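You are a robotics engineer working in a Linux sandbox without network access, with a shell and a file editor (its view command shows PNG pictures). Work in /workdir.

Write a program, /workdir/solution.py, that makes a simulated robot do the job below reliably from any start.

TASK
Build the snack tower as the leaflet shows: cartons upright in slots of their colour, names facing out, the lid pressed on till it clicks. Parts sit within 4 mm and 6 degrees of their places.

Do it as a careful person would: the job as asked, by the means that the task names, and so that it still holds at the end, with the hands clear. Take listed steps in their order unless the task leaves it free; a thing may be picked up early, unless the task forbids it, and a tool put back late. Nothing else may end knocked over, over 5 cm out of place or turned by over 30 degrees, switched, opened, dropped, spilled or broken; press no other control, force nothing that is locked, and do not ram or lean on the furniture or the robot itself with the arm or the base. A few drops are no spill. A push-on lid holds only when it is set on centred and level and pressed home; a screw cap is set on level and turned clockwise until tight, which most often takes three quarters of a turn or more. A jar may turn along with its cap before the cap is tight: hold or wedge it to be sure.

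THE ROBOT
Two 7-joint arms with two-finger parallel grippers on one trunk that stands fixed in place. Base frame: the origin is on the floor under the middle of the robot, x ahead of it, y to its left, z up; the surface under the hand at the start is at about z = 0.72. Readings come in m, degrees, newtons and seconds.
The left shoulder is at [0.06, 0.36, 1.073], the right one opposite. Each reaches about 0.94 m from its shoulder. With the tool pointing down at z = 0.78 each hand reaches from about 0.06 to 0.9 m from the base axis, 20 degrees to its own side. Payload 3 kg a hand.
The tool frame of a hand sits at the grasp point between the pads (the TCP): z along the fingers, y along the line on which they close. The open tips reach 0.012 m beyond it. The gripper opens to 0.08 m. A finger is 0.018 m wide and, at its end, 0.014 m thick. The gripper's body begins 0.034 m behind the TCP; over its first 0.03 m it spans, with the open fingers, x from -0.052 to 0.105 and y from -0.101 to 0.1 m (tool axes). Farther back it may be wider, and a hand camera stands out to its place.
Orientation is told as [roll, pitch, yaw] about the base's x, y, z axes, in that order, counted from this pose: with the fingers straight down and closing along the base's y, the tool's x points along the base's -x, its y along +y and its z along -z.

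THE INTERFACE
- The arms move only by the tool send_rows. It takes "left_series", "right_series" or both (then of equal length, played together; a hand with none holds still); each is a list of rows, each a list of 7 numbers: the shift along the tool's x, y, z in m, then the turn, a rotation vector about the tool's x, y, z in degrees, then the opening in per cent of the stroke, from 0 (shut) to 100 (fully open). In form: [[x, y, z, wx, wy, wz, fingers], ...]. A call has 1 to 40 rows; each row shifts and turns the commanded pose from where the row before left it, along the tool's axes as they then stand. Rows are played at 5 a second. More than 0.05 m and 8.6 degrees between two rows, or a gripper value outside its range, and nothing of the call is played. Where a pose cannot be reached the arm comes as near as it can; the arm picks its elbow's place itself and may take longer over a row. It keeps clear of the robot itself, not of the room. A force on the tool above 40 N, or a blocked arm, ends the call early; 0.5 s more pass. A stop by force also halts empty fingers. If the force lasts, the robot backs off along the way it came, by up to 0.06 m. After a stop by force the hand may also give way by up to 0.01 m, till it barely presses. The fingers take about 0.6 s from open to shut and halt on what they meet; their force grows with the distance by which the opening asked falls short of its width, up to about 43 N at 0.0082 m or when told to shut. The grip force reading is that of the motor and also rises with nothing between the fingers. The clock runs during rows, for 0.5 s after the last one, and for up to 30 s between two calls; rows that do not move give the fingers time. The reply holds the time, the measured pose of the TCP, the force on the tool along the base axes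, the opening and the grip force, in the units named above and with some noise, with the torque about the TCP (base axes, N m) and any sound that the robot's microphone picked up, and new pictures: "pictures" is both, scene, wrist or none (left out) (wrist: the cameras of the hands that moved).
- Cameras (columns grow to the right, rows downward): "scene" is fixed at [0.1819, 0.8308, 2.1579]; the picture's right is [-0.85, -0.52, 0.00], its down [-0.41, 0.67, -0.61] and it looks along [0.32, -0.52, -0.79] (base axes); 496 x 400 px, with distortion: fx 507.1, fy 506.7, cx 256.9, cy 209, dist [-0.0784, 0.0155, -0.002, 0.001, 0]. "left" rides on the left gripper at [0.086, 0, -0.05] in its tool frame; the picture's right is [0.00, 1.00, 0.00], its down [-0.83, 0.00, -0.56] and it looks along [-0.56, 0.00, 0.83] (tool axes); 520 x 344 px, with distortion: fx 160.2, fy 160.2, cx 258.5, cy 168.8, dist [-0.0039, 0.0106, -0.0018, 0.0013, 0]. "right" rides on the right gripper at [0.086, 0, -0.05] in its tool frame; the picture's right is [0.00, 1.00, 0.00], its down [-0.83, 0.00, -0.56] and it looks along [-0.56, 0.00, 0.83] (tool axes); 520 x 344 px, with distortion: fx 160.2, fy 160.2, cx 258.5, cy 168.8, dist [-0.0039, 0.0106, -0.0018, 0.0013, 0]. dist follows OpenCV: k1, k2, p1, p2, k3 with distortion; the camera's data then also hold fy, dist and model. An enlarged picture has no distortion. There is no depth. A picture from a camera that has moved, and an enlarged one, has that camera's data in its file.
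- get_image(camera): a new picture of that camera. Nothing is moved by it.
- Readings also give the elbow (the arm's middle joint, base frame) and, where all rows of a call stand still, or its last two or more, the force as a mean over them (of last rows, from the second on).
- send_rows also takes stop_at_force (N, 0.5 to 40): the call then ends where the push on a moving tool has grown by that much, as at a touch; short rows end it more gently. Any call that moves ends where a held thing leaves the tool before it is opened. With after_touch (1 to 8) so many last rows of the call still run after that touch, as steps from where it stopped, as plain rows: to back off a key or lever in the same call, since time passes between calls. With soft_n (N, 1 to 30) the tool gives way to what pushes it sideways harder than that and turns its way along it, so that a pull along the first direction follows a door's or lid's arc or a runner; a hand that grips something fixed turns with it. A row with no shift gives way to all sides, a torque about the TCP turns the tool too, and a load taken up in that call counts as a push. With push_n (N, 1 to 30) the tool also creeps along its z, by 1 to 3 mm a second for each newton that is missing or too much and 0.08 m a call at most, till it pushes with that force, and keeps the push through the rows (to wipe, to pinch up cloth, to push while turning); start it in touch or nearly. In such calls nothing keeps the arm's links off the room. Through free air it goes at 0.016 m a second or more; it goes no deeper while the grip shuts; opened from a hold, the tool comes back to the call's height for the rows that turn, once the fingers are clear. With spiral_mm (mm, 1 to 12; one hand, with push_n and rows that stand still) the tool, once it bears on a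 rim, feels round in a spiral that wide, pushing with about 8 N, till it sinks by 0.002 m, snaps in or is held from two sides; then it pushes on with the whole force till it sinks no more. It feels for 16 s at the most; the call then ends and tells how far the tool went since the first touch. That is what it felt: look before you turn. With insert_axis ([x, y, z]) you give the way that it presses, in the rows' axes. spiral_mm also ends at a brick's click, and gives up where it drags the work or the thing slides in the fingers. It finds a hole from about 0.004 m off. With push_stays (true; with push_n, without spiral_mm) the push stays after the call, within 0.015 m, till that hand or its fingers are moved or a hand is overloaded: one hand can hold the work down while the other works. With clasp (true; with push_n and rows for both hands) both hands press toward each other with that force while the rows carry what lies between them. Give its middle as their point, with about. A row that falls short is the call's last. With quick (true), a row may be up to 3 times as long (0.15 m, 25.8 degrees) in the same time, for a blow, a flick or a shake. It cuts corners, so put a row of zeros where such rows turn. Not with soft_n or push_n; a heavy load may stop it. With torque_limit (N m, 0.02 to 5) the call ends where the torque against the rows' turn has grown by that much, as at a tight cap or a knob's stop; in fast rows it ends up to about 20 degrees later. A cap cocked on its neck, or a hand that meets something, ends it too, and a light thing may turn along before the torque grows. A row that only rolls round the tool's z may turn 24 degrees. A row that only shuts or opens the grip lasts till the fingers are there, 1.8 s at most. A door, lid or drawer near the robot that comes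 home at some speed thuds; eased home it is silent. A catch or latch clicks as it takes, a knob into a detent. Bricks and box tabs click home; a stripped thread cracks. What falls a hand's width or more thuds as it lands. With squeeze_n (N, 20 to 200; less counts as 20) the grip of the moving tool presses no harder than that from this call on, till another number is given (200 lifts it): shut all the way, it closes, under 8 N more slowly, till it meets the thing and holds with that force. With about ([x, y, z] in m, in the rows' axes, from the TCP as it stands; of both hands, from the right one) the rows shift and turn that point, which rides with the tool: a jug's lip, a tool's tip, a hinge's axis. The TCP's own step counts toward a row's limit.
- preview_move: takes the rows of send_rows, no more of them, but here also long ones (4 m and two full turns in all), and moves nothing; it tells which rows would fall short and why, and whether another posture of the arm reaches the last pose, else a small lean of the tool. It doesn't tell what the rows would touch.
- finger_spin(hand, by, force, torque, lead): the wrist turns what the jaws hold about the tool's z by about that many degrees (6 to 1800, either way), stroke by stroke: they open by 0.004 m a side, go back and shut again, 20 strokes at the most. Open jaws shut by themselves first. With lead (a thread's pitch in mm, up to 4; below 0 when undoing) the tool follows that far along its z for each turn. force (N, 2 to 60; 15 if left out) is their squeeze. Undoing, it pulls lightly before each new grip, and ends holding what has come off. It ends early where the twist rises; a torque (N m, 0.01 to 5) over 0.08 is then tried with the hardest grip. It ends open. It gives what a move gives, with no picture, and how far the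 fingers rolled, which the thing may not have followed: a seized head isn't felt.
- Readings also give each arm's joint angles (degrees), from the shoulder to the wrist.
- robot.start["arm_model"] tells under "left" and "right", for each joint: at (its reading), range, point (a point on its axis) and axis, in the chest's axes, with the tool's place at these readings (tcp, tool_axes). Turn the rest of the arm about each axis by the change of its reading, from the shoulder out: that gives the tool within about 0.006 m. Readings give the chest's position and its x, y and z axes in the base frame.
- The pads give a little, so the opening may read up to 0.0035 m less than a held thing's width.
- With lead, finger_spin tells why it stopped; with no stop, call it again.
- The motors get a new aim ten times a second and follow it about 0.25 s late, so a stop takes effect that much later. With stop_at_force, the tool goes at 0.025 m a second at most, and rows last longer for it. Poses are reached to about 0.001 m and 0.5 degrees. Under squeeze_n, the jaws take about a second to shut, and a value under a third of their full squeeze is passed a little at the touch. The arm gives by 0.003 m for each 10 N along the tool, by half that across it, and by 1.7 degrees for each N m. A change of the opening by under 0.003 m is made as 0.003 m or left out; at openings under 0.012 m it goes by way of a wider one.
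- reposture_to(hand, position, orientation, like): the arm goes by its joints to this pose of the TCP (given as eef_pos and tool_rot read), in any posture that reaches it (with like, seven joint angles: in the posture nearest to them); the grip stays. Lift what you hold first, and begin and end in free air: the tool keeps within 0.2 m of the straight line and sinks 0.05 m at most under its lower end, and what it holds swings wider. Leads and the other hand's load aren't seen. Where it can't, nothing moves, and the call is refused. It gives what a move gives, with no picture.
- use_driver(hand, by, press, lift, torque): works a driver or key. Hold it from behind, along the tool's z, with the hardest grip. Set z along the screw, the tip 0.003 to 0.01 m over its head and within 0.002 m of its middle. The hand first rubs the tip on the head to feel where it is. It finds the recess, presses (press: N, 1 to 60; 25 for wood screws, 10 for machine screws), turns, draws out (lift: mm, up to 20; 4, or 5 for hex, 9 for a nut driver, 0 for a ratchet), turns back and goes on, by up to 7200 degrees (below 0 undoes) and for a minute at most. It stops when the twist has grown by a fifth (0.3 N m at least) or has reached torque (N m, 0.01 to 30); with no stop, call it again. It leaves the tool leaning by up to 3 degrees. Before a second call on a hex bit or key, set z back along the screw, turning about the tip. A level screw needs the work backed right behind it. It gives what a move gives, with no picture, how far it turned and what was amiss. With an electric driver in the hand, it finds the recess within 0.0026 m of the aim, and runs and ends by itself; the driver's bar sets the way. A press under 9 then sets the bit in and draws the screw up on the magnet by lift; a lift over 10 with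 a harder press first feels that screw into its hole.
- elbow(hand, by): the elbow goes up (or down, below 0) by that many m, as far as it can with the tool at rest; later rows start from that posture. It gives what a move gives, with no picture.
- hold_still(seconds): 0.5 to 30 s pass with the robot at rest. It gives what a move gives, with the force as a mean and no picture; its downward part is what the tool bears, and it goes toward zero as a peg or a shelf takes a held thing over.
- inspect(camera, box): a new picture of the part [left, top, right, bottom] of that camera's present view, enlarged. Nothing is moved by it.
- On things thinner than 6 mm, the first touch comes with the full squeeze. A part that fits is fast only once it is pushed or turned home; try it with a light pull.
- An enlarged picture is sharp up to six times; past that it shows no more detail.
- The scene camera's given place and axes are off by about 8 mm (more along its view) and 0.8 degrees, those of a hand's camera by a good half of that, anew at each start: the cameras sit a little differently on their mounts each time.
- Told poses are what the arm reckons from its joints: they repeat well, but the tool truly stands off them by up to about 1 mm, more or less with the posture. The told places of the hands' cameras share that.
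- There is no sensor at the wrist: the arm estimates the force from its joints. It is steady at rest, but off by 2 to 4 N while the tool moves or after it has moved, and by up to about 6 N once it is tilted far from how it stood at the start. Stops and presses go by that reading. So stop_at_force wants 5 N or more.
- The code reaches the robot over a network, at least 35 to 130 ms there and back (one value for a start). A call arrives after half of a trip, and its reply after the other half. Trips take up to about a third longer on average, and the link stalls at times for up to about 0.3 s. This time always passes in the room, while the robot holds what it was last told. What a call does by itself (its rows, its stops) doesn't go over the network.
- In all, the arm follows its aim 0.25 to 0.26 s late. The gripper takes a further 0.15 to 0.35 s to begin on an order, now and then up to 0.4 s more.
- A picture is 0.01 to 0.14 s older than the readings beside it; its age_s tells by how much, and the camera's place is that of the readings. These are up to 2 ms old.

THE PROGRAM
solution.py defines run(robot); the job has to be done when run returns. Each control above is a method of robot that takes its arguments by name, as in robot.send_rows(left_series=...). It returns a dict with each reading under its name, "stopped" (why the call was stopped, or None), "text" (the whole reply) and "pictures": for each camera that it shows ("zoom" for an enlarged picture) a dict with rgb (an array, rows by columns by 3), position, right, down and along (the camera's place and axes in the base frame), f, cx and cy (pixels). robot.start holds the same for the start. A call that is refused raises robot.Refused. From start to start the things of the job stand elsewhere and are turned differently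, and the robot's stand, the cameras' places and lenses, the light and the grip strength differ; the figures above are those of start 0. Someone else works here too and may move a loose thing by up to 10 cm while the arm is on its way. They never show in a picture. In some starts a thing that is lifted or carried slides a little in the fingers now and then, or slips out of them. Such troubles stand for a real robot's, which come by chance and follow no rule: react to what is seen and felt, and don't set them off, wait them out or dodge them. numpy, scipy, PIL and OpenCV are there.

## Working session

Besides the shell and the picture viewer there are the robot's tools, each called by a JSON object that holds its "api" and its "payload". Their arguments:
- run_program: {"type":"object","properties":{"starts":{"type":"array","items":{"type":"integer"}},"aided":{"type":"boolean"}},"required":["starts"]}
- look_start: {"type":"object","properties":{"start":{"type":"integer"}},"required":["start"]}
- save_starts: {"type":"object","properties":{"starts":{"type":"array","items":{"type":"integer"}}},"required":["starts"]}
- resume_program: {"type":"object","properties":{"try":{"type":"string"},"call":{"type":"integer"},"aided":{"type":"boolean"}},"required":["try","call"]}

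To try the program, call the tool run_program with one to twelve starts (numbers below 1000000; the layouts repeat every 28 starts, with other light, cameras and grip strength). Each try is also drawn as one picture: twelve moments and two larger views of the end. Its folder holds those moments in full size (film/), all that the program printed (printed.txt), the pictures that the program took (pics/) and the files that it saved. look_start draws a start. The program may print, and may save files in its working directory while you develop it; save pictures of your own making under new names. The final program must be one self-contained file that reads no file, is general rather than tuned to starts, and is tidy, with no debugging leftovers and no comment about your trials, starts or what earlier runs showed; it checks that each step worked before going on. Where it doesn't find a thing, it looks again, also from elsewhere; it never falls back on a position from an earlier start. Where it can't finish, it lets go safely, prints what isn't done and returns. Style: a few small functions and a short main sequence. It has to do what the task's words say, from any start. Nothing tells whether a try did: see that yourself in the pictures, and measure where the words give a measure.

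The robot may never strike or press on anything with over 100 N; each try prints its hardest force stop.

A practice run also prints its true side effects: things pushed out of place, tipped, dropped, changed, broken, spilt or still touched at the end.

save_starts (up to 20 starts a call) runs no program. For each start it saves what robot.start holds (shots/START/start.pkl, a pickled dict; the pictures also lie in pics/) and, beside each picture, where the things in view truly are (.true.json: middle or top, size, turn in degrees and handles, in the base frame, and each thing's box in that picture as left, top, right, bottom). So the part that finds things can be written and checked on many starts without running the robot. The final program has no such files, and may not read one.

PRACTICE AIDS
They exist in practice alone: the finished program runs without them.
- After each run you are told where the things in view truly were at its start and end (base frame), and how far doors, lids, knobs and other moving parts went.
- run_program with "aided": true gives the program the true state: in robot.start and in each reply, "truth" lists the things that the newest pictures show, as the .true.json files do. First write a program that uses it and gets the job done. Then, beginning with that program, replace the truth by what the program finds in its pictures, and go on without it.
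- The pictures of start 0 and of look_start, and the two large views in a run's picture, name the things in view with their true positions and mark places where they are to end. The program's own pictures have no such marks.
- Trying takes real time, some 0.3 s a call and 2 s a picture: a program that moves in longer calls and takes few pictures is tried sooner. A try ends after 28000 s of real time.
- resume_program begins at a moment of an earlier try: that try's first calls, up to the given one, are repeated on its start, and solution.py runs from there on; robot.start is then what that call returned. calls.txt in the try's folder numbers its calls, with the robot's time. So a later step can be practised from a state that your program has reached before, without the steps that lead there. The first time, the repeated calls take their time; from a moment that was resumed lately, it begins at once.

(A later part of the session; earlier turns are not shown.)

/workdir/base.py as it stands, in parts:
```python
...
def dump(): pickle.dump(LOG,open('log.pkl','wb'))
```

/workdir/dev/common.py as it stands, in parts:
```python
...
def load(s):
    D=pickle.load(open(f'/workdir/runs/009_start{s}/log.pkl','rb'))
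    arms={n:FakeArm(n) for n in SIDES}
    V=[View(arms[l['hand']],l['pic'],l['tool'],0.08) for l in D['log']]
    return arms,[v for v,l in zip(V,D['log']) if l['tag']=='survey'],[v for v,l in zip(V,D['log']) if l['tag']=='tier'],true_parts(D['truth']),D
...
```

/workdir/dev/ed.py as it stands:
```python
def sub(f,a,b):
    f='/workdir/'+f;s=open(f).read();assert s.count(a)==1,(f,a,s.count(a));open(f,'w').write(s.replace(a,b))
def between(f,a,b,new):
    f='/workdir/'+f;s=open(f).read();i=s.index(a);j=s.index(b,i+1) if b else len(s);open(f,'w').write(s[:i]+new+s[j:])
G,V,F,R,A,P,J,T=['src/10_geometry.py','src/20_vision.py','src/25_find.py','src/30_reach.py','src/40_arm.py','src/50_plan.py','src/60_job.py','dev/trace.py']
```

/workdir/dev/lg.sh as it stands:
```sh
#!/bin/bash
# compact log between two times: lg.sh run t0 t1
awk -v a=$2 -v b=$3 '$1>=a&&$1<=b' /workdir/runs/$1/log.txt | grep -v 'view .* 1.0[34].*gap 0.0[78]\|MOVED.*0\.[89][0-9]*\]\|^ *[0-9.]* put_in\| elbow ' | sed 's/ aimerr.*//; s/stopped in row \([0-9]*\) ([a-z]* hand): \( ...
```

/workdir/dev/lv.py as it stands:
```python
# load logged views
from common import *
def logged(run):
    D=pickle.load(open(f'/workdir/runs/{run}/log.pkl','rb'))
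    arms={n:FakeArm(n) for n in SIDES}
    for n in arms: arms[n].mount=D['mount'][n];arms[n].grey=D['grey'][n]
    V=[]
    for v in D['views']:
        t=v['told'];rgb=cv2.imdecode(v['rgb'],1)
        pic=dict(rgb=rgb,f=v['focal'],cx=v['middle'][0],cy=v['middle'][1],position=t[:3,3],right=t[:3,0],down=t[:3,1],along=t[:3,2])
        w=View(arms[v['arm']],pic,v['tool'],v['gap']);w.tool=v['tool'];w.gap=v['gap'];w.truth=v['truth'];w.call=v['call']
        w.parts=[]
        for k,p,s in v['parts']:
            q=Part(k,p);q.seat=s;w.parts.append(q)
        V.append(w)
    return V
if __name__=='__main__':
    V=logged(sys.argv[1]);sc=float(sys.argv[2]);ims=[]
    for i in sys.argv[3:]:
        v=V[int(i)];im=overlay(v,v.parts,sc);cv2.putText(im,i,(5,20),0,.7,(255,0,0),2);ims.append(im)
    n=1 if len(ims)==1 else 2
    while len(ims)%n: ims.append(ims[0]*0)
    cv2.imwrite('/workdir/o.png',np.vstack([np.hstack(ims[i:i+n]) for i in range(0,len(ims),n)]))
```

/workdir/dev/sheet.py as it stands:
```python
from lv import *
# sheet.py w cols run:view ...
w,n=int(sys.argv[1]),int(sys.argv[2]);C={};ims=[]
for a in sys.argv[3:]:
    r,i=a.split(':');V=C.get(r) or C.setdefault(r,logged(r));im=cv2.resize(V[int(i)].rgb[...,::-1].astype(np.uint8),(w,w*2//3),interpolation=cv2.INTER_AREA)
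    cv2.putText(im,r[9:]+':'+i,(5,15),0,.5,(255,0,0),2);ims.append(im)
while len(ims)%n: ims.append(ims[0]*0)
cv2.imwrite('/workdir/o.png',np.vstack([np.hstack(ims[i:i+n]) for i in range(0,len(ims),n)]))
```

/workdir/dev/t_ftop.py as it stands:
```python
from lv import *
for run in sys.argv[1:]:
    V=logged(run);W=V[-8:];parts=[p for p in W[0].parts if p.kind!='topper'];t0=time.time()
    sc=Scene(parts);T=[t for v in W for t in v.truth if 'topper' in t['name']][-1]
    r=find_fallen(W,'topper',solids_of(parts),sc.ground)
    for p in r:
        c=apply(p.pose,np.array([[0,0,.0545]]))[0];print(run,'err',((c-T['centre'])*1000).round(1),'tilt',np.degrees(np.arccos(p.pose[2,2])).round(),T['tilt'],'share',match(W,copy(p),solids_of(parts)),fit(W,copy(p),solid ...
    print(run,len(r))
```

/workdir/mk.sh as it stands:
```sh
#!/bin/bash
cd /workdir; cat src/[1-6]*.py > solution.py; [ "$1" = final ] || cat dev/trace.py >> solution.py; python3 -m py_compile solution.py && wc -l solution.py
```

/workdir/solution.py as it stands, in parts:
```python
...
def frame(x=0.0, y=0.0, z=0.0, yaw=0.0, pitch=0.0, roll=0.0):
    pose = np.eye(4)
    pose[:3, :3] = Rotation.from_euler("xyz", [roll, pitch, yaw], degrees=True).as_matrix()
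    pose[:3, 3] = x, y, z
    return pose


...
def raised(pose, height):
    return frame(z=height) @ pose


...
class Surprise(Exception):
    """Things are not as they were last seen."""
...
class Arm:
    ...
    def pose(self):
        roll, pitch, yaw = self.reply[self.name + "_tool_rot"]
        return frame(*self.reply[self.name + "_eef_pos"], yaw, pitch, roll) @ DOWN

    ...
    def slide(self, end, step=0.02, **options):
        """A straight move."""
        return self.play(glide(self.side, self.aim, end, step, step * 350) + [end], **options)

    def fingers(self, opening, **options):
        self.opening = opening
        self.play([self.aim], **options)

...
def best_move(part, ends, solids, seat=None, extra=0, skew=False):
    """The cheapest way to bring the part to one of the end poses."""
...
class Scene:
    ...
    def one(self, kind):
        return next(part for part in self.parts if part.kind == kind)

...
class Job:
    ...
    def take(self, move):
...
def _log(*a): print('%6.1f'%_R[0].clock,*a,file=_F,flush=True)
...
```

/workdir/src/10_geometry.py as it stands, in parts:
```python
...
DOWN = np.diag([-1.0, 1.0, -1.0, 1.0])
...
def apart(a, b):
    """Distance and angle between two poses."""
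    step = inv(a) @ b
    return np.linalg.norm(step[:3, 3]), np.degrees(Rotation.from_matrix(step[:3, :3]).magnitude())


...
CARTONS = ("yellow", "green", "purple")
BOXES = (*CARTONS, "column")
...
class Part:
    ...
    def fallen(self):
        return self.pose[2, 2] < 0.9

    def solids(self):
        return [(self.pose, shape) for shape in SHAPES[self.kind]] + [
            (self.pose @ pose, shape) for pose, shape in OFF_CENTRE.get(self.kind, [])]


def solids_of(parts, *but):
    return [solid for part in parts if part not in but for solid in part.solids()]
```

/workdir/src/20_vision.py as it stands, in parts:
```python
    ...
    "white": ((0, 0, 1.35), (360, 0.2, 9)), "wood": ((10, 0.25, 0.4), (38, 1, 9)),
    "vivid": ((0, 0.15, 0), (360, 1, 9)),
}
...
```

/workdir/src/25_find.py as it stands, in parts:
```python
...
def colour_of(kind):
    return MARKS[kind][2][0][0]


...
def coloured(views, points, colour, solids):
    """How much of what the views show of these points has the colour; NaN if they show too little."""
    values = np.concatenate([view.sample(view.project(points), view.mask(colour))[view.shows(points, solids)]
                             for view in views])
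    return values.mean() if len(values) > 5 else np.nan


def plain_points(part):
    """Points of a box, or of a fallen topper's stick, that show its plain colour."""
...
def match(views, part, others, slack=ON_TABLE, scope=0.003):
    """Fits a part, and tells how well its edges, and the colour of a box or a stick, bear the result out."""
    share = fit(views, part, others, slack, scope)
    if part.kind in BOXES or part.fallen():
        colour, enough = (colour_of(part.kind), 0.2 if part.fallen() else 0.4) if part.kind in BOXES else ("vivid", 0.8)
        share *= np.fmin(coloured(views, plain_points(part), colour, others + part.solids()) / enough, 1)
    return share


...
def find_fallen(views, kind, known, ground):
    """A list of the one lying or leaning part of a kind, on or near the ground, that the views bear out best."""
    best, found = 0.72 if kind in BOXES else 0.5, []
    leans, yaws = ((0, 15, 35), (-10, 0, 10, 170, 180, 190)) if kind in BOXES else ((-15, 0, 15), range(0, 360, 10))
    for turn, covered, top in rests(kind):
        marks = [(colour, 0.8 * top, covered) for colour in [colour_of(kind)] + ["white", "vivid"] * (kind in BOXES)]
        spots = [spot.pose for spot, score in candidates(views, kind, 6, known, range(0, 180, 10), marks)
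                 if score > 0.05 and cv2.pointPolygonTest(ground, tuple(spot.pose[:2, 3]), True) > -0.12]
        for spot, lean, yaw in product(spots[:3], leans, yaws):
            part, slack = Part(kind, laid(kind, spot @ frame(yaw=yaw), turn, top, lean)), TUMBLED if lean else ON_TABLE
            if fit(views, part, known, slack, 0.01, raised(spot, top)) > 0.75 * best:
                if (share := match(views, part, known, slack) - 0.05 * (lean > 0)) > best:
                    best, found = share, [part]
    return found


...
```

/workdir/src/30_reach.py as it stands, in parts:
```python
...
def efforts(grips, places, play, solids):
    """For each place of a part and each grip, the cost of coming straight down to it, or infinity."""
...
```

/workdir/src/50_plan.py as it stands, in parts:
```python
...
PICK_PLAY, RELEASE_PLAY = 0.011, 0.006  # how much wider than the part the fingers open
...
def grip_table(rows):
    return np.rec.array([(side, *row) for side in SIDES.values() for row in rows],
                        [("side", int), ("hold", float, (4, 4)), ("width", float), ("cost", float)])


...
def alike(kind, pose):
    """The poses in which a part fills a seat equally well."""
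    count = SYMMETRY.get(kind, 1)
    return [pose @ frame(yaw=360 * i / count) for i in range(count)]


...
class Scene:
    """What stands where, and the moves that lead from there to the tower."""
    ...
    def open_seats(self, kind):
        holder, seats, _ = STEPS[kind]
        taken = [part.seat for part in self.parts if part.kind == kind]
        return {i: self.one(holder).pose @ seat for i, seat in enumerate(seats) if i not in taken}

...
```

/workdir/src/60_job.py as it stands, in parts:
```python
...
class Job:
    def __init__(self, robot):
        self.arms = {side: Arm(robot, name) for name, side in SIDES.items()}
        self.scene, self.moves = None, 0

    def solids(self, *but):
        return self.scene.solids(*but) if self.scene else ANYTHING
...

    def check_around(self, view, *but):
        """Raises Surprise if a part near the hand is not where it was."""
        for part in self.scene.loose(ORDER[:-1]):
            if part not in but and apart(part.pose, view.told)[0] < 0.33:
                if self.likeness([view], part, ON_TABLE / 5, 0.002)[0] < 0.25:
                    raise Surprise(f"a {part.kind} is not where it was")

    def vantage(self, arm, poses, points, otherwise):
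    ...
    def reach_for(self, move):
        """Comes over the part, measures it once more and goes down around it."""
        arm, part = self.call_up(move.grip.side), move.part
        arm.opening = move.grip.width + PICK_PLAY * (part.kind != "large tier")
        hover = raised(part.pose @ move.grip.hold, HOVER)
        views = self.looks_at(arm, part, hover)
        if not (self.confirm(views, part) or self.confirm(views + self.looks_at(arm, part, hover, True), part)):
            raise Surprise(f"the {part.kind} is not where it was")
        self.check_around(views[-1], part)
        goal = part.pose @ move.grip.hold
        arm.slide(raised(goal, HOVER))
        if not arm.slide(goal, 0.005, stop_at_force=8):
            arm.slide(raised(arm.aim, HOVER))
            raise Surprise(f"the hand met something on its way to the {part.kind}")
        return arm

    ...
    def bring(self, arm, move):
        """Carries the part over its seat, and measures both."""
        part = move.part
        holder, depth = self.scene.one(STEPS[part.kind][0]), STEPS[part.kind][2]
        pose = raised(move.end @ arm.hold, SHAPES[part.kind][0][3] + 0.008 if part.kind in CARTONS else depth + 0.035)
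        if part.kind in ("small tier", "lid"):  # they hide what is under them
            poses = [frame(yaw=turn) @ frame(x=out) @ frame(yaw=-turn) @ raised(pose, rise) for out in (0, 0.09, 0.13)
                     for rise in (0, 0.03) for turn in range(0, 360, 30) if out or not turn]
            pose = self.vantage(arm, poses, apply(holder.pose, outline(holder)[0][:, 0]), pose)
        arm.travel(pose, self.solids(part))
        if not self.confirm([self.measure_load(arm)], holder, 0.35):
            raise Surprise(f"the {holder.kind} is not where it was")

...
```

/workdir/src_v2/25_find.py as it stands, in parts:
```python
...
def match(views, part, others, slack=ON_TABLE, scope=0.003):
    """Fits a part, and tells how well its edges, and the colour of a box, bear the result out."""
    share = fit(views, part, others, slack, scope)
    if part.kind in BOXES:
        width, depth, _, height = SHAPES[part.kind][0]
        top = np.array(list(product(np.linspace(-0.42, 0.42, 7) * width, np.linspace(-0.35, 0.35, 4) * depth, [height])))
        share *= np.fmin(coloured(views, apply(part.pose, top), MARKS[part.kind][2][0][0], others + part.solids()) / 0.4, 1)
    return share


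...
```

View /workdir/o.png

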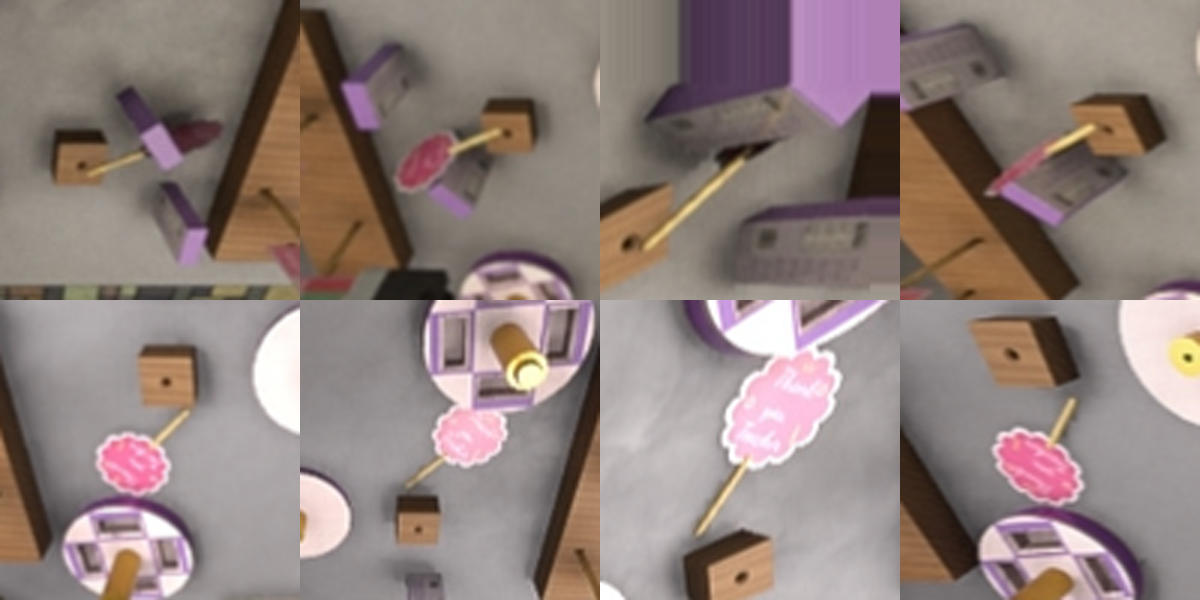

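```bash
cd /workdir/dev && python3 - <<'E'
from ed import *
sub(F,'''    if part.kind in BOXES or part.fallen():
        colour, enough = (colour_of(part.kind), 0.2 if part.fallen() else 0.4) if part.kind in BOXES else ("vivid", 0.8)
        share *= np.fmin(coloured(views, plain_points(part), colour, others + part.solids()) / enough, 1)
''','''    if part.kind in BOXES:
        enough = 0.2 if part.fallen() else 0.4
        share *= np.fmin(coloured(views, plain_points(part), colour_of(part.kind), others + part.solids()) / enough, 1)
    elif part.fallen():
        share *= np.fmin(coloured(views, plain_points(part), "straw", []) / 0.7, 1)
''')
sub(V,'''    "vivid": ((0, 0.15, 0), (360, 1, 9)),''','''    "straw": ((32, 0.14, 0.6), (65, 1, 9)), "vivid": ((0, 0.15, 0), (360, 1, 9)),''')
sub(F,'range(0, 360, 10))','range(0, 360, 15))')
E
export OMP_NUM_THREADS=1; python3 t_ftop.py 030_start63 & python3 t_ftop.py 030_start66; wait
```

```text
030_start63 err [-4.8  2.9  0.5] tilt 90.0 92 share 0.8641975308641975 0.8641975308641975 103s
030_start63 1
030_start66 err [-1.3 -4.4 -2.7] tilt 100.0 95 share 0.94375 0.94375 112s
030_start66 1
```

```bash
cd /workdir; cat > dev/topper_test.py <<'E'
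_fill=Job.fill
def _fill2(job,kind):
    if kind=='topper' and not _T.get('dropped'):
        _T['dropped']=1;sc=job.scene;p=sc.one('topper');rng=np.random.default_rng(int(sc.one('lid').pose[0,3]*1e5))
        arm=job.take(best_move(p,[raised(p.pose,.08)],sc.solids(p)));arm.slide(raised(arm.aim,rng.uniform(.04,.12)))
        a=rng.uniform(0,6.3);arm.slide(frame(.009*np.cos(a),.009*np.sin(a))@arm.aim);arm.load=None;arm.fingers(.03);arm.slide(raised(arm.aim,.05))
        _log('DROPPED topper');raise Surprise('test drop')
    _fill(job,kind)
Job.fill=_fill2
E
./mk.sh && cat dev/topper_test.py >> solution.py
```

```text
1511 solution.py
```

{"api": "run_program", "payload": {"starts": [57,58,61,63], "aided": true}}

```text
start 57: the program ran to its end; ended at 672 s after 332 calls; force stops 0; side effects: none; picture: runs/031_start57/film.png
truly, at the start (base frame, m): large round tier middle [0.796, -0.02, 0.731], turned -90.0 degrees; yellow wafer carton middle [0.667, 0.19, 0.764], turned 92.0 degrees; green cracker carton middle [0.838, 0.265, 0.764], turned -73.0 degrees; yellow wafer carton middle [0.784, 0.208, 0.764], turned -120.0 degrees; green cracker carton middle [0.737, 0.132, 0.764], turned 175.0 degrees; yellow wafer carton middle [0.719, 0.256, 0.764], turned -145.0 degrees; green cracker carton middle [0.601, 0.002, 0.764], turned -66.0 degrees; gold square column middle [0.897, 0.137, 0.771], turned 105.0 degrees; small round tier middle [0.827, -0.316, 0.762], turned -85.0 degrees; purple sweet carton middle [0.673, -0.388, 0.755], turned 166.0 degrees; purple sweet carton middle [0.732, -0.173, 0.755], turned 62.0 degrees; purple sweet carton middle [0.647, -0.084, 0.755], turned -34.0 degrees; purple sweet carton middle [0.599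, -0.347, 0.755], turned -70.0 degrees; pink thank-you topper middle [0.676, -0.295, 0.78], turned -90.0 degrees; round lid with gold knob middle [0.629, -0.177, 0.738], turned -89.0 degrees; banknote on a skewer middle [0.652, -0.45, 0.849], turned -90.0 degrees
truly, at the end (base frame, m): large round tier middle [0.725, 0.005, 0.731], turned -127.0 degrees; yellow wafer carton middle [0.725, -0.065, 0.77], turned -7.0 degrees; green cracker carton middle [0.74, 0.065, 0.77], turned 174.0 degrees; yellow wafer carton middle [0.792, 0.026, 0.77], turned 114.0 degrees; green cracker carton middle [0.672, -0.026, 0.77], turned -66.0 degrees; yellow wafer carton middle [0.679, 0.039, 0.77], turned -127.0 degrees; green cracker carton middle [0.784, -0.04, 0.77], turned 53.0 degrees; gold square column middle [0.732, 0.0, 0.777], turned -37.0 degrees; small round tier middle [0.732, 0.0, 0.858], turned 141.0 degrees; purple sweet carton middle [0.757, 0.03, 0.857], turned 141.0 degrees; purple sweet carton middle [0.762, -0.025, 0.857], turned 52.0 degrees; purple sweet carton middle [0.702, 0.024, 0.857], turned -128.0 degrees; purple sweet carton middle [0.708, -0.031, 0.857], turned -39.0 degrees; pink thank-you topper middle [0.74, -0.331, 0.736], turned -115.0 degrees; round lid with gold knob middle [0.732, 0.0, 0.912], turned 141.0 degrees; banknote on a skewer middle [0.592, -0.495, 0.849], turned -90.0 degrees
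Looking again: test drop
Stopped: no way to move the next part
Not in place: topper
real 772s cpu 136s views 84

start 58: the program ran to its end; ended at 634 s after 308 calls; force stops 0; side effects: none; picture: runs/031_start58/film.png
truly, at the start (base frame, m): large round tier middle [0.746, 0.08, 0.731], turned -90.0 degrees; yellow wafer carton middle [0.691, 0.208, 0.764], turned -2.0 degrees; green cracker carton middle [0.531, 0.341, 0.764], turned 26.0 degrees; yellow wafer carton middle [0.607, 0.222, 0.764], turned -1.0 degrees; green cracker carton middle [0.572, 0.166, 0.764], turned 21.0 degrees; yellow wafer carton middle [0.784, 0.317, 0.764], turned 124.0 degrees; green cracker carton middle [0.627, 0.307, 0.764], turned -132.0 degrees; gold square column middle [0.828, 0.235, 0.771], turned -19.0 degrees; small round tier middle [0.77, -0.149, 0.762], turned -10.0 degrees; purple sweet carton middle [0.553, 0.022, 0.755], turned 14.0 degrees; purple sweet carton middle [0.789, -0.051, 0.755], turned 172.0 degrees; purple sweet carton middle [0.509, 0.1, 0.755], turned -175.0 degrees; purple sweet carton middle [0.611, -0.276, 0.755], turned -110.0 degrees; pink thank-you topper middle [0.626, -0.196, 0.78], turned -90.0 degrees; round lid with gold knob middle [0.597, -0.077, 0.738], turned -90.0 degrees; banknote on a skewer middle [0.602, -0.35, 0.849], turned -90.0 degrees
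truly, at the end (base frame, m): large round tier middle [0.746, 0.08, 0.731], turned -90.0 degrees; yellow wafer carton middle [0.788, 0.137, 0.77], turned 150.0 degrees; green cracker carton middle [0.82, 0.08, 0.77], turned 90.0 degrees; yellow wafer carton middle [0.69, 0.08, 0.77], turned -90.0 degrees; green cracker carton middle [0.722, 0.024, 0.77], turned -30.0 degrees; yellow wafer carton middle [0.787, 0.024, 0.77], turned 30.0 degrees; green cracker carton middle [0.722, 0.137, 0.77], turned -150.0 degrees; gold square column middle [0.755, 0.08, 0.777], turned 180.0 degrees; small round tier middle [0.755, 0.08, 0.858], turned -91.0 degrees; purple sweet carton middle [0.755, 0.041, 0.857], turned -1.0 degrees; purple sweet carton middle [0.716, 0.081, 0.857], turned -91.0 degrees; purple sweet carton middle [0.755, 0.119, 0.857], turned 179.0 degrees; purple sweet carton middle [0.794, 0.079, 0.857], turned 89.0 degrees; pink thank-you topper middle [0.679, -0.212, 0.722], turned -142.0 degrees; round lid with gold knob middle [0.755, 0.08, 0.912], turned 178.0 degrees; banknote on a skewer middle [0.542, -0.395, 0.849], turned -90.0 degrees
Looking again: test drop
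Stopped: no way to move the next part
Not in place: topper
real 715s cpu 118s views 79

start 61: the program ran to its end; ended at 799 s after 369 calls; force stops 0; side effects: none; picture: runs/031_start61/film.png
truly, at the start (base frame, m): large round tier middle [0.696, -0.02, 0.731], turned -90.0 degrees; yellow wafer carton middle [0.531, 0.183, 0.764], turned -41.0 degrees; green cracker carton middle [0.47, 0.0, 0.764], turned 50.0 degrees; yellow wafer carton middle [0.778, 0.108, 0.764], turned -11.0 degrees; green cracker carton middle [0.737, 0.217, 0.764], turned -141.0 degrees; yellow wafer carton middle [0.494, 0.072, 0.764], turned 127.0 degrees; green cracker carton middle [0.555, -0.014, 0.764], turned -36.0 degrees; gold square column middle [0.667, 0.22, 0.771], turned 81.0 degrees; small round tier middle [0.699, -0.27, 0.762], turned -101.0 degrees; purple sweet carton middle [0.606, 0.11, 0.755], turned -43.0 degrees; purple sweet carton middle [0.746, -0.162, 0.755], turned 155.0 degrees; purple sweet carton middle [0.517, -0.263, 0.755], turned 8.0 degrees; purple sweet carton middle [0.519, -0.38, 0.755], turned 22.0 degrees; pink thank-you topper middle [0.576, -0.295, 0.78], turned -90.0 degrees; round lid with gold knob middle [0.519, -0.135, 0.738], turned 2.0 degrees; banknote on a skewer middle [0.552, -0.45, 0.849], turned -90.0 degrees
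truly, at the end (base frame, m): large round tier middle [0.696, -0.02, 0.731], turned -90.0 degrees; yellow wafer carton middle [0.738, 0.037, 0.77], turned 150.0 degrees; green cracker carton middle [0.672, -0.077, 0.77], turned -30.0 degrees; yellow wafer carton middle [0.64, -0.02, 0.77], turned -89.0 degrees; green cracker carton middle [0.672, 0.038, 0.77], turned -150.0 degrees; yellow wafer carton middle [0.737, -0.076, 0.77], turned 30.0 degrees; green cracker carton middle [0.77, -0.02, 0.77], turned 91.0 degrees; gold square column middle [0.705, -0.02, 0.777], turned 90.0 degrees; small round tier middle [0.601, -0.264, 0.753], turned -22.0 degrees; purple sweet carton middle [0.606, 0.11, 0.755], turned -43.0 degrees; purple sweet carton middle [0.746, -0.162, 0.755], turned 155.0 degrees; purple sweet carton middle [0.517, -0.263, 0.755], turned 8.0 degrees; purple sweet carton middle [0.519, -0.38, 0.755], turned 22.0 degrees; pink thank-you topper middle [0.574, -0.295, 0.78], turned -83.0 degrees; round lid with gold knob middle [0.519, -0.135, 0.738], turned 2.0 degrees; banknote on a skewer middle [0.492, -0.495, 0.849], turned -90.0 degrees
Looking again: stopped in row 4 (right hand): the held thing left the tool; the commanded pose is now the measured one
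Looking again: stopped in row 4 (right hand): the held thing left the tool; the commanded pose is now the measured one
Looking again: the column is not where it was
Looking again: the column is not where it was
Looking again: stopped in row 19 (right hand): the held thing left the tool; the commanded pose is now the measured one
Stopped: not found: small tier, topper
Not in place: small tier, purple, lid, topper
real 733s cpu 74s views 109

start 63: the program ran to its end; ended at 763 s after 364 calls; force stops 0; side effects: none; picture: runs/031_start63/film.png
truly, at the start (base frame, m): large round tier middle [0.696, -0.07, 0.731], turned -90.0 degrees; yellow wafer carton middle [0.654, 0.176, 0.764], turned 108.0 degrees; green cracker carton middle [0.606, 0.17, 0.764], turned -89.0 degrees; yellow wafer carton middle [0.517, 0.083, 0.764], turned -135.0 degrees; green cracker carton middle [0.605, 0.061, 0.764], turned 164.0 degrees; yellow wafer carton middle [0.759, 0.167, 0.764], turned -33.0 degrees; green cracker carton middle [0.743, 0.066, 0.764], turned 30.0 degrees; gold square column middle [0.514, -0.002, 0.771], turned -21.0 degrees; small round tier middle [0.76, -0.4, 0.762], turned 95.0 degrees; purple sweet carton middle [0.466, -0.104, 0.755], turned -10.0 degrees; purple sweet carton middle [0.548, -0.096, 0.755], turned -7.0 degrees; purple sweet carton middle [0.475, -0.162, 0.755], turned 105.0 degrees; purple sweet carton middle [0.478, -0.359, 0.755], turned -90.0 degrees; pink thank-you topper middle [0.576, -0.346, 0.78], turned -90.0 degrees; round lid with gold knob middle [0.574, -0.226, 0.738], turned -91.0 degrees; banknote on a skewer middle [0.552, -0.5, 0.849], turned -90.0 degrees
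truly, at the end (base frame, m): large round tier middle [0.696, -0.07, 0.731], turned -90.0 degrees; yellow wafer carton middle [0.737, -0.013, 0.77], turned 150.0 degrees; green cracker carton middle [0.672, -0.127, 0.77], turned -30.0 degrees; yellow wafer carton middle [0.738, -0.126, 0.77], turned 30.0 degrees; green cracker carton middle [0.769, -0.07, 0.77], turned 90.0 degrees; yellow wafer carton middle [0.641, -0.07, 0.77], turned -90.0 degrees; green cracker carton middle [0.673, -0.014, 0.77], turned -150.0 degrees; gold square column middle [0.705, -0.07, 0.777], turned -90.0 degrees; small round tier middle [0.705, -0.07, 0.858], turned -1.0 degrees; purple sweet carton middle [0.704, -0.109, 0.857], turned -1.0 degrees; purple sweet carton middle [0.667, -0.069, 0.857], turned -91.0 degrees; purple sweet carton middle [0.706, -0.031, 0.857], turned 179.0 degrees; purple sweet carton middle [0.745, -0.071, 0.857], turned 89.0 degrees; pink thank-you topper middle [0.647, -0.367, 0.722], turned -108.0 degrees; round lid with gold knob middle [0.705, -0.07, 0.912], turned -136.0 degrees; banknote on a skewer middle [0.492, -0.545, 0.849], turned -90.0 degrees
Looking again: stopped in row 4 (right hand): the held thing left the tool; the commanded pose is now the measured one
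Looking again: the lid is not where it was
Looking again: test drop
Stopped: no way to move the next part
Not in place: topper
real 825s cpu 151s views 97
```

```bash
cd /workdir; grep -n "RAISED\|take \|MOVED" runs/031_start61/log.txt | cut -c1-170 | tail -32; dev/lg.sh 031_start61 400 900 | cut -c1-150 | tail -62
```

```text
22:  84.6 take yellow cost 0.0 side 1 tilt 0 w20 (0.7777 0.1075 0.7200 y-10.7 t0.0) -> 0 (0.6397 -0.0202 0.7260 y-90.0 t0.0) call 38
35: 117.3 take yellow cost 0.3 side -1 tilt 10 w52 (0.4935 0.0709 0.7200 y126.5 t0.0) -> 1 (0.7373 -0.0768 0.7260 y30.0 t0.0) call 54
48: 153.7 take yellow cost 0.3 side -1 tilt 0 w20 (0.5310 0.1821 0.7200 y-41.4 t0.0) -> 2 (0.7373 0.0359 0.7260 y150.0 t0.0) call 71
62: 186.8 take green cost 0.0 side 1 tilt 0 w20 (0.7368 0.2164 0.7200 y-140.6 t0.0) -> 2 (0.6726 0.0363 0.7260 y-150.0 t0.0) call 89
76: 224.2 take green cost 0.2 side -1 tilt 10 w20 (0.4694 -0.0008 0.7200 y49.6 t0.0) -> 0 (0.6725 -0.0765 0.7260 y-30.0 t0.0) call 108
80: 244.6 MOVED call 115 green cracker carton [0.471, 0.004, 0.764] 49.0 tilt 0
82: 244.6 RAISED Surprise stopped in row 4 (right hand): the held thing left the tool; the commanded pose is now the measured one
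94: 279.5 take green cost 0.2 side -1 tilt 10 w20 (0.4709 0.0031 0.7200 y49.6 t0.0) -> 0 (0.6723 -0.0768 0.7260 y-30.0 t0.0) call 133
116: 321.0 take green cost 0.4 side -1 tilt 0 w20 (0.5549 -0.0148 0.7200 y-36.7 t0.0) -> 1 (0.7699 -0.0199 0.7260 y89.9 t0.0) call 152
121: 330.3 RAISED Surprise stopped in row 4 (right hand): the held thing left the tool; the commanded pose is now the measured one
134: 368.4 take green cost 0.4 side -1 tilt 0 w20 (0.5579 -0.0129 0.7200 y-36.4 t0.0) -> 1 (0.7698 -0.0206 0.7260 y90.0 t0.0) call 178
153: 407.6 take column cost 0.2 side 1 tilt 10 w36 (0.6666 0.2194 0.7200 y80.9 t0.0) -> 0 (0.7046 -0.0201 0.7260 y90.0 t0.0) call 195
168: 445.0 take small tier cost 0.2 side -1 tilt 10 w26 (0.6984 -0.2703 0.7200 y78.5 t0.0) -> 0 (0.7049 -0.0200 0.8160 y-90.0 t0.0) call 216
178: 472.3 RAISED Surprise the column is not where it was
197: 523.9 take small tier cost 0.2 side -1 tilt 10 w26 (0.6988 -0.2697 0.7200 y78.6 t0.0) -> 0 (0.7047 -0.0204 0.8160 y-90.0 t0.0) call 253
207: 553.5 RAISED Surprise the column is not where it was
226: 605.8 take small tier cost 0.2 side -1 tilt 10 w26 (0.7002 -0.2696 0.7200 y78.7 t0.0) -> 0 (0.7047 -0.0205 0.8160 y-90.0 t0.0) call 290
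230: 630.6 MOVED call 297 small round tier [0.602, -0.231, 0.757] -52.0 tilt 127
232: 630.6 RAISED Surprise stopped in row 19 (right hand): the held thing left the tool; the commanded pose is now the measured one
235: 632.0 MOVED call 298 small round tier [0.601, -0.264, 0.753] -22.0 tilt 131
275: 774.9 RAISED Stuck not found: small tier, topper
400 v54 c189 e53  measure_load green 0.93 [-0.2 -0.1 -0.2 | 0.2 0.1 -0.5] ERR [-0.2 0.3 0.7] yaw -1 tilt 0/0
 hold [-0.2 -0.1 -0.2 | 0.2 0.1 -0.5] ERR [-0.2 0.3 0.7] yaw -1 tilt 0/0
407 v55 c195 e59  put_in green 0.89 [-0.0 0.1 -0.1 | -0.2 0.3 0.7] ERR [-0.6 0.1 -0.1] yaw -0 tilt 0/0
 take column cost 0.2 side 1 tilt 10 w36 (0.6666 0.2194 0.7200 y80.9 t0.0) -> 0 (0.7046 -0.0201 0.7260 y90.0 t0.0) call 19
424 v56 c202 e67  confirm column 0.77 [0.7 -0.5 0.0 | 0.0 0.0 0.1] ERR [0.2 0.1 0.5] yaw -0 tilt 0/0
434 v57 c207 e43  measure_load column 0.90 [0.1 0.1 0.6 | -0.2 0.3 -0.0] ERR [ 0.2 -0.4 0.8] yaw -0 tilt 0/0
 hold [0.1 0.1 0.6 | -0.2 0.3 -0.0] ERR [ 0.2 -0.4 0.8] yaw -0 tilt 0/0
 confirm large tier 0.80 [-0.0 0.3 0.0 | 0.0 0.0 0.1] ERR [-0.1 -0. -0. ] yaw 0 tilt 0/0
437 v58 c210 e42  measure_load column 0.88 [-0.2 -0.0 -0.4 | 0.0 0.0 -0.0] ERR [ 0.4 -0.5 0.7] yaw -0 tilt 0/0
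 hold [-0.2 -0.0 -0.4 | 0.0 0.0 -0.0] ERR [ 0.4 -0.5 0.7] yaw -0 tilt 0/0
445 v59 c216 e40  put_in column 0.86 [-0.1 -0.1 0.1 | -0.0 -0.0 0.3] ERR [-0.1 0.1 0.6] yaw -180 tilt 0/0
 take small tier cost 0.2 side -1 tilt 10 w26 (0.6984 -0.2703 0.7200 y78.5 t0.0) -> 0 (0.7049 -0.0200 0.8160 y-90.0 t0.0)
457 v60 c219 e57  confirm small tier 0.96 [0.6 -0.4 0.0 | 0.0 0.0 0.1] ERR [-0.1 0.2 0.5] yaw 180 tilt 0/0
472 v61 c226 e32  measure_load small tier 0.94 [0.3 0.8 -0.1 | 0.3 -0.1 -0.1] ERR [-0.3 -0.7 -0.2] yaw -180 tilt 0/0
 hold [0.3 0.8 -0.1 | 0.3 -0.1 -0.1] ERR [-0.3 -0.7 -0.2] yaw -180 tilt 0/0
 confirm column 0.74 [0.7 -0.4 0.0 | 0.0 0.0 -1.7] ERR [-0.5 -0.7 0.5] yaw 178 tilt 0/0
 colour yellow 0.08 1
 RAISED Surprise the column is not where it was
 empty_hands call 226
 put_down call 226
479 v62 c228 e35  measure_load small tier 0.96 [-0.0 -0.1 -0.3 | 0.0 0.1 -0.1] ERR [-0.2 -0.2 0.1] yaw 180 tilt 0/0
 hold [-0.0 -0.1 -0.3 | 0.0 0.1 -0.1] ERR [-0.2 -0.2 0.1] yaw 180 tilt 0/0
485 v63 c233 e34  confirm small tier 0.97 [0.4 -0.8 0.0 | 0.0 0.0 0.2] ERR [ 0.1 -0.1 0.5] yaw 180 tilt 0/0
 survey call 233
 stand_up call 253
 take small tier cost 0.2 side -1 tilt 10 w26 (0.6988 -0.2697 0.7200 y78.6 t0.0) -> 0 (0.7047 -0.0204 0.8160 y-90.0 t0.0)
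539 v72 c256 e31  confirm small tier 0.96 [0.6 -0.1 0.0 | 0.0 0.0 0.1] ERR [ 0.1 -0.2 0.5] yaw 180 tilt 0/0
553 v73 c263 e54  measure_load small tier 0.94 [0.2 0.3 0.5 | 0.4 -0.2 -0.1] ERR [-0.2 -0.5 -0.1] yaw -180 tilt 0/0
 hold [0.2 0.3 0.5 | 0.4 -0.2 -0.1] ERR [-0.2 -0.5 -0.1] yaw -180 tilt 0/0
 confirm column 0.79 [0.4 -0.3 0.0 | 0.0 0.0 -1.5] ERR [-0.6 -0.8 0.5] yaw 179 tilt 0/0
 colour yellow 0.00 1
 RAISED Surprise the column is not where it was
 empty_hands call 263
 put_down call 263
560 v74 c265 e9  measure_load small tier 0.99 [-0.3 -0.1 0.4 | 0.1 0.1 -0.1] ERR [-0.2 -0.4 -0.2] yaw -180 tilt 0/0
 hold [-0.3 -0.1 0.4 | 0.1 0.1 -0.1] ERR [-0.2 -0.4 -0.2] yaw -180 tilt 0/0
566 v75 c270 e10  confirm small tier 0.96 [0.5 -1.2 0.0 | 0.0 0.0 0.2] ERR [-0.9 -0.1 0.5] yaw 180 tilt 0/0
 survey call 270
 stand_up call 290
 take small tier cost 0.2 side -1 tilt 10 w26 (0.7002 -0.2696 0.7200 y78.7 t0.0) -> 0 (0.7047 -0.0205 0.8160 y-90.0 t0.0)
621 v84 c293 e58  confirm small tier 0.97 [0.6 -0.2 0.0 | 0.0 0.0 0.1] ERR [-0.4 -0. 0.5] yaw 180 tilt 0/0
 MOVED call 297 small round tier [0.602, -0.231, 0.757] -52.0 tilt 127
 !call 297 right row 19 the held thing left th F [1.1, -2.0, -0.8] [0.6808, -0.1111, 0.9262] gap 0.0
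 RAISED Surprise stopped in row 19 (right hand): the held thing left the tool; the commanded pose is now the measured one
 empty_hands call 297
 survey call 297
 MOVED call 298 small round tier [0.601, -0.264, 0.753] -22.0 tilt 131
 confirm small tier 0.12 [-0.2 -0.7 0.0 | 0.0 0.0 -2.8] ERR [100.2 -5.3 9.5] yaw 98 tilt 131/0
 FALLEN topper
 find small tier 0.15 [-1.7 6.5 0.0 | 0.0 0.0 -2.6] ERR [ -68.7 -314.5 9.5] yaw 19 tilt 131/0
 FALLEN topper
 find small tier 0.14 [2.0 4.8 0.0 | 0.0 0.0 -3.4] ERR [ -68. -313.2 9.5] yaw 19 tilt 131/0
 FALLEN topper
 RAISED Stuck not found: small tier, topper
 withdraw call 367
 empty_hands call 367
```

```bash
cd /workdir; grep -B8 -A2 "lid is not" runs/031_start63/log.txt | cut -c1-150; cd dev; python3 sheet.py 420 3 031_start61:61 031_start61:73 031_start61:86 031_start57:78 031_start58:73 031_start63:91
```

```text
 561.1   view 71 call 279 left (0.6668 -0.0694 0.9273 y179.6 t10.1) gap 0.0444 elb 57 aimerr [-0.0 -0.2 -0.3 | -0.1 0.1 0.0]
 561.1     fit put_in purple 0.84 [-0.1 0.8 -0.4 | -0.1 -0.2 -0.6] ERR [ 1.  -0.3 -0.4] yaw -1 tilt 0/0
 561.1 take lid cost 0.5 side -1 tilt 10 w24 (0.5737 -0.2254 0.7200 y3.0 t0.0) -> 0 (0.7061 -0.0697 0.8940 y-45.3 t0.0) call 279
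 574.2   view 72 call 282 right (0.5738 -0.2256 0.7938 y18.1 t10.0) gap 0.0347 elb 5 aimerr [-0.1 -0.1 0.1 | -0.1 0.0 -0.0]
 574.2     fit confirm lid 0.11 [-3.5 -0.2 0.0 | 0.0 0.0 -0.0] ERR [ 43.2 -60.8   0. ] yaw 92 tilt 0/0
 576.4   view 73 call 284 right (0.5597 -0.1833 0.8540 y18.1 t10.0) gap 0.0347 elb 8 aimerr [0.2 -0.5 0.0 | -0.1 0.0 -0.0]
 578.0   view 74 call 286 right (0.5872 -0.2687 0.8540 y18.1 t10.0) gap 0.0347 elb 2 aimerr [0.4 -0.2 0.1 | -0.1 0.0 -0.0]
 580.2     fit confirm lid 0.09 [-0.7 7.1 0.0 | 0.0 0.0 -0.0] ERR [ 47.6 -55.4   0. ] yaw 92 tilt 0/0
 580.2 RAISED Surprise the lid is not where it was
 580.2 empty_hands call 287
 580.2 survey call 287
```

View /workdir/o.png

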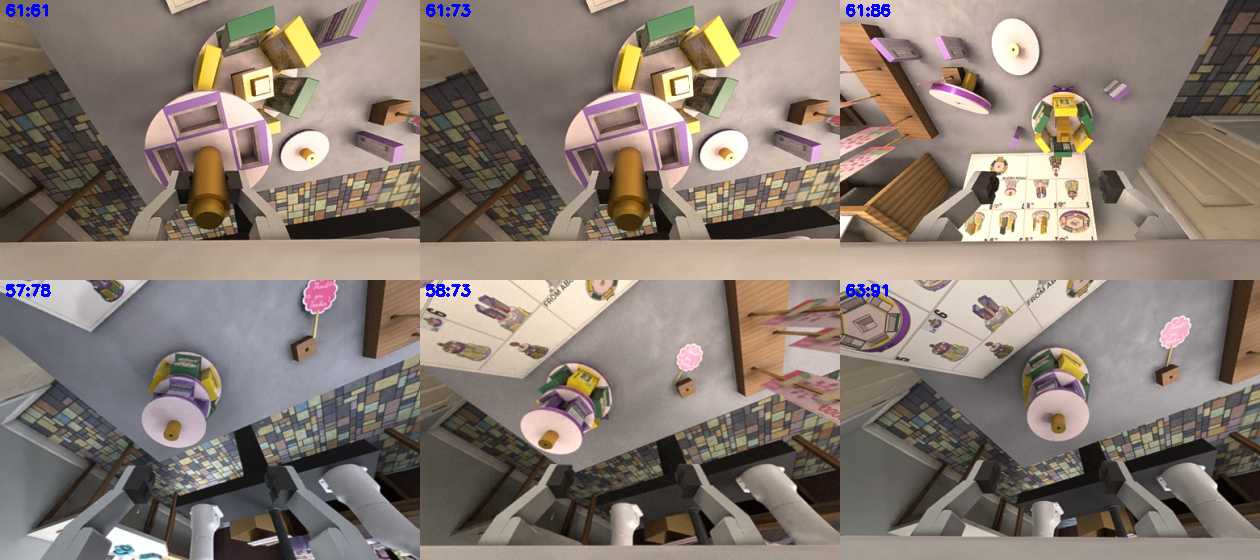

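```bash
cd /workdir/dev && python3 - <<'E'
from ed import *
sub(F,'''    if part.kind in BOXES:
        enough''','''    if part.kind in CARTONS or part.kind in BOXES and part.seat is None:
        enough''')
sub(J,'''        self.scene, self.moves = None, 0
''','''        self.scene, self.moves = None, 0
        self.doubted = []  # places where a part seemed to be missing
''')
sub(J,'''    def check_around(self, view, *but):
        """Raises Surprise if a part near the hand is not where it was."""
''','''    def doubt(self, part):
        """Raises Surprise for a part that a view missed, unless a survey has since found it in that very place."""
        if all(apart(part.pose, place)[0] > 0.005 for place in self.doubted):
            self.doubted.append(part.pose)
            raise Surprise(f"the {part.kind} is not where it was")

    def check_around(self, view, *but):
        """Looks whether the parts near the hand are still where they were."""
''')
sub(J,'''< 0.25:
                    raise Surprise(f"a {part.kind} is not where it was")''','''< 0.25:
                    self.doubt(part)''')
sub(J,'''                raise Surprise(f"a {part.kind} is not where it was")''','''                self.doubt(part)''')
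sub(J,'''True), part)):
            raise Surprise(f"the {part.kind} is not where it was")''','''True), part)):
            self.doubt(part)''')
sub(J,'''            raise Surprise(f"the {holder.kind} is not where it was")''','''            self.doubt(holder)''')
E
cat > t_ltop.py <<'E'
from lv import *
for run in sys.argv[1:]:
    V=logged(run);W=V[-8:];parts=[p for p in W[0].parts if p.kind!='topper']
    L=[l for l in open(f'/workdir/runs/{run}/log.txt') if 'FALLEN' in l];print(L[-1].strip())
    import os;f=f'/tmp/{run}.pkl'
    if not os.path.exists(f): pickle.dump(find_fallen(W,'topper',solids_of(parts),Scene(parts+W[0].parts).ground)[0].pose,open(f,'wb'))
    t=Part('topper',pickle.load(open(f,'rb')));sc=Scene(parts+[t]);seat=sc.open_seats('topper')[0]
    for lean in (90,75,60,45):
        ways=grip_table([(frame(z=z,yaw=turn)@frame(x=out*side,pitch=lean*side)@DOWN,.0044,0) for turn in (90,270) for side in(-1,1) for z,out in [(0.037+(0.012*np.cos(np.radians(lean))),0.012*np.sin(np.radians(lean))+0.009*np.cos(np.radians(lean))-.0017)]])
        print(lean,efforts(ways,[t.pose],PICK_PLAY,sc.solids(t))[0].round(1),efforts(ways,alike('topper',seat),RELEASE_PLAY,sc.solids(t)).round(1).tolist())
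E
export OMP_NUM_THREADS=1; python3 t_ltop.py 031_start57 031_start58 > /tmp/a & python3 t_ltop.py 031_start63; wait; cat /tmp/a
```

```text
725.1 FALLEN topper (0.5904 -0.3522 0.7234 y65.7 t89.4)ERR [-3.9  0.9  0.8] yaw 174 tilt 92/91
90 [inf inf inf inf inf 3.5 3.5 inf] [[inf, inf, inf, inf, inf, inf, inf, inf], [inf, inf, inf, inf, inf, inf, inf, inf]]
75 [inf inf inf inf inf 2.2 2.  inf] [[inf, inf, inf, inf, inf, inf, inf, inf], [inf, inf, inf, inf, inf, inf, inf, inf]]
60 [inf inf inf inf inf inf inf inf] [[inf, inf, inf, inf, inf, inf, inf, inf], [inf, inf, inf, inf, inf, inf, inf, inf]]
45 [inf inf inf inf inf inf inf inf] [[1.2, inf, inf, 1.2, inf, inf, inf, 1.7], [inf, 1.2, 1.2, inf, inf, 1.7, inf, inf]]
634.7 FALLEN topper (0.6903 -0.3132 0.7460 y62.5 t76.6)ERR [ 0.2 -0.1 -2.6] yaw 178 tilt 106/103
90 [inf inf inf inf inf inf inf inf] [[inf, inf, inf, inf, inf, inf, inf, inf], [inf, inf, inf, inf, inf, inf, inf, inf]]
75 [inf inf inf inf inf inf inf inf] [[inf, inf, inf, inf, inf, inf, inf, 9.0], [inf, inf, inf, inf, inf, 9.0, inf, inf]]
60 [inf inf inf inf inf inf inf inf] [[inf, inf, inf, inf, inf, inf, inf, 2.6], [inf, inf, inf, inf, inf, 2.6, inf, inf]]
45 [inf inf inf inf inf inf inf inf] [[inf, inf, inf, inf, inf, inf, inf, 0.6], [inf, inf, inf, inf, inf, 0.6, inf, inf]]
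596.2 FALLEN topper (0.6424 -0.1678 0.7225 y40.7 t90.0)ERR [-1.1  2.9  0.5] yaw -177 tilt 92/90
90 [inf inf inf inf inf inf inf inf] [[inf, inf, inf, inf, inf, inf, inf, inf], [inf, inf, inf, inf, inf, inf, inf, inf]]
75 [inf inf inf inf inf inf inf inf] [[inf, inf, inf, inf, inf, inf, inf, inf], [inf, inf, inf, inf, inf, inf, inf, inf]]
60 [inf inf inf inf inf inf inf inf] [[inf, inf, inf, inf, inf, inf, inf, inf], [inf, inf, inf, inf, inf, inf, inf, inf]]
45 [inf inf inf inf inf inf inf inf] [[inf, inf, inf, 1.7, 1.1, inf, inf, 1.1], [inf, 1.7, inf, inf, inf, 1.1, 1.1, inf]]
```

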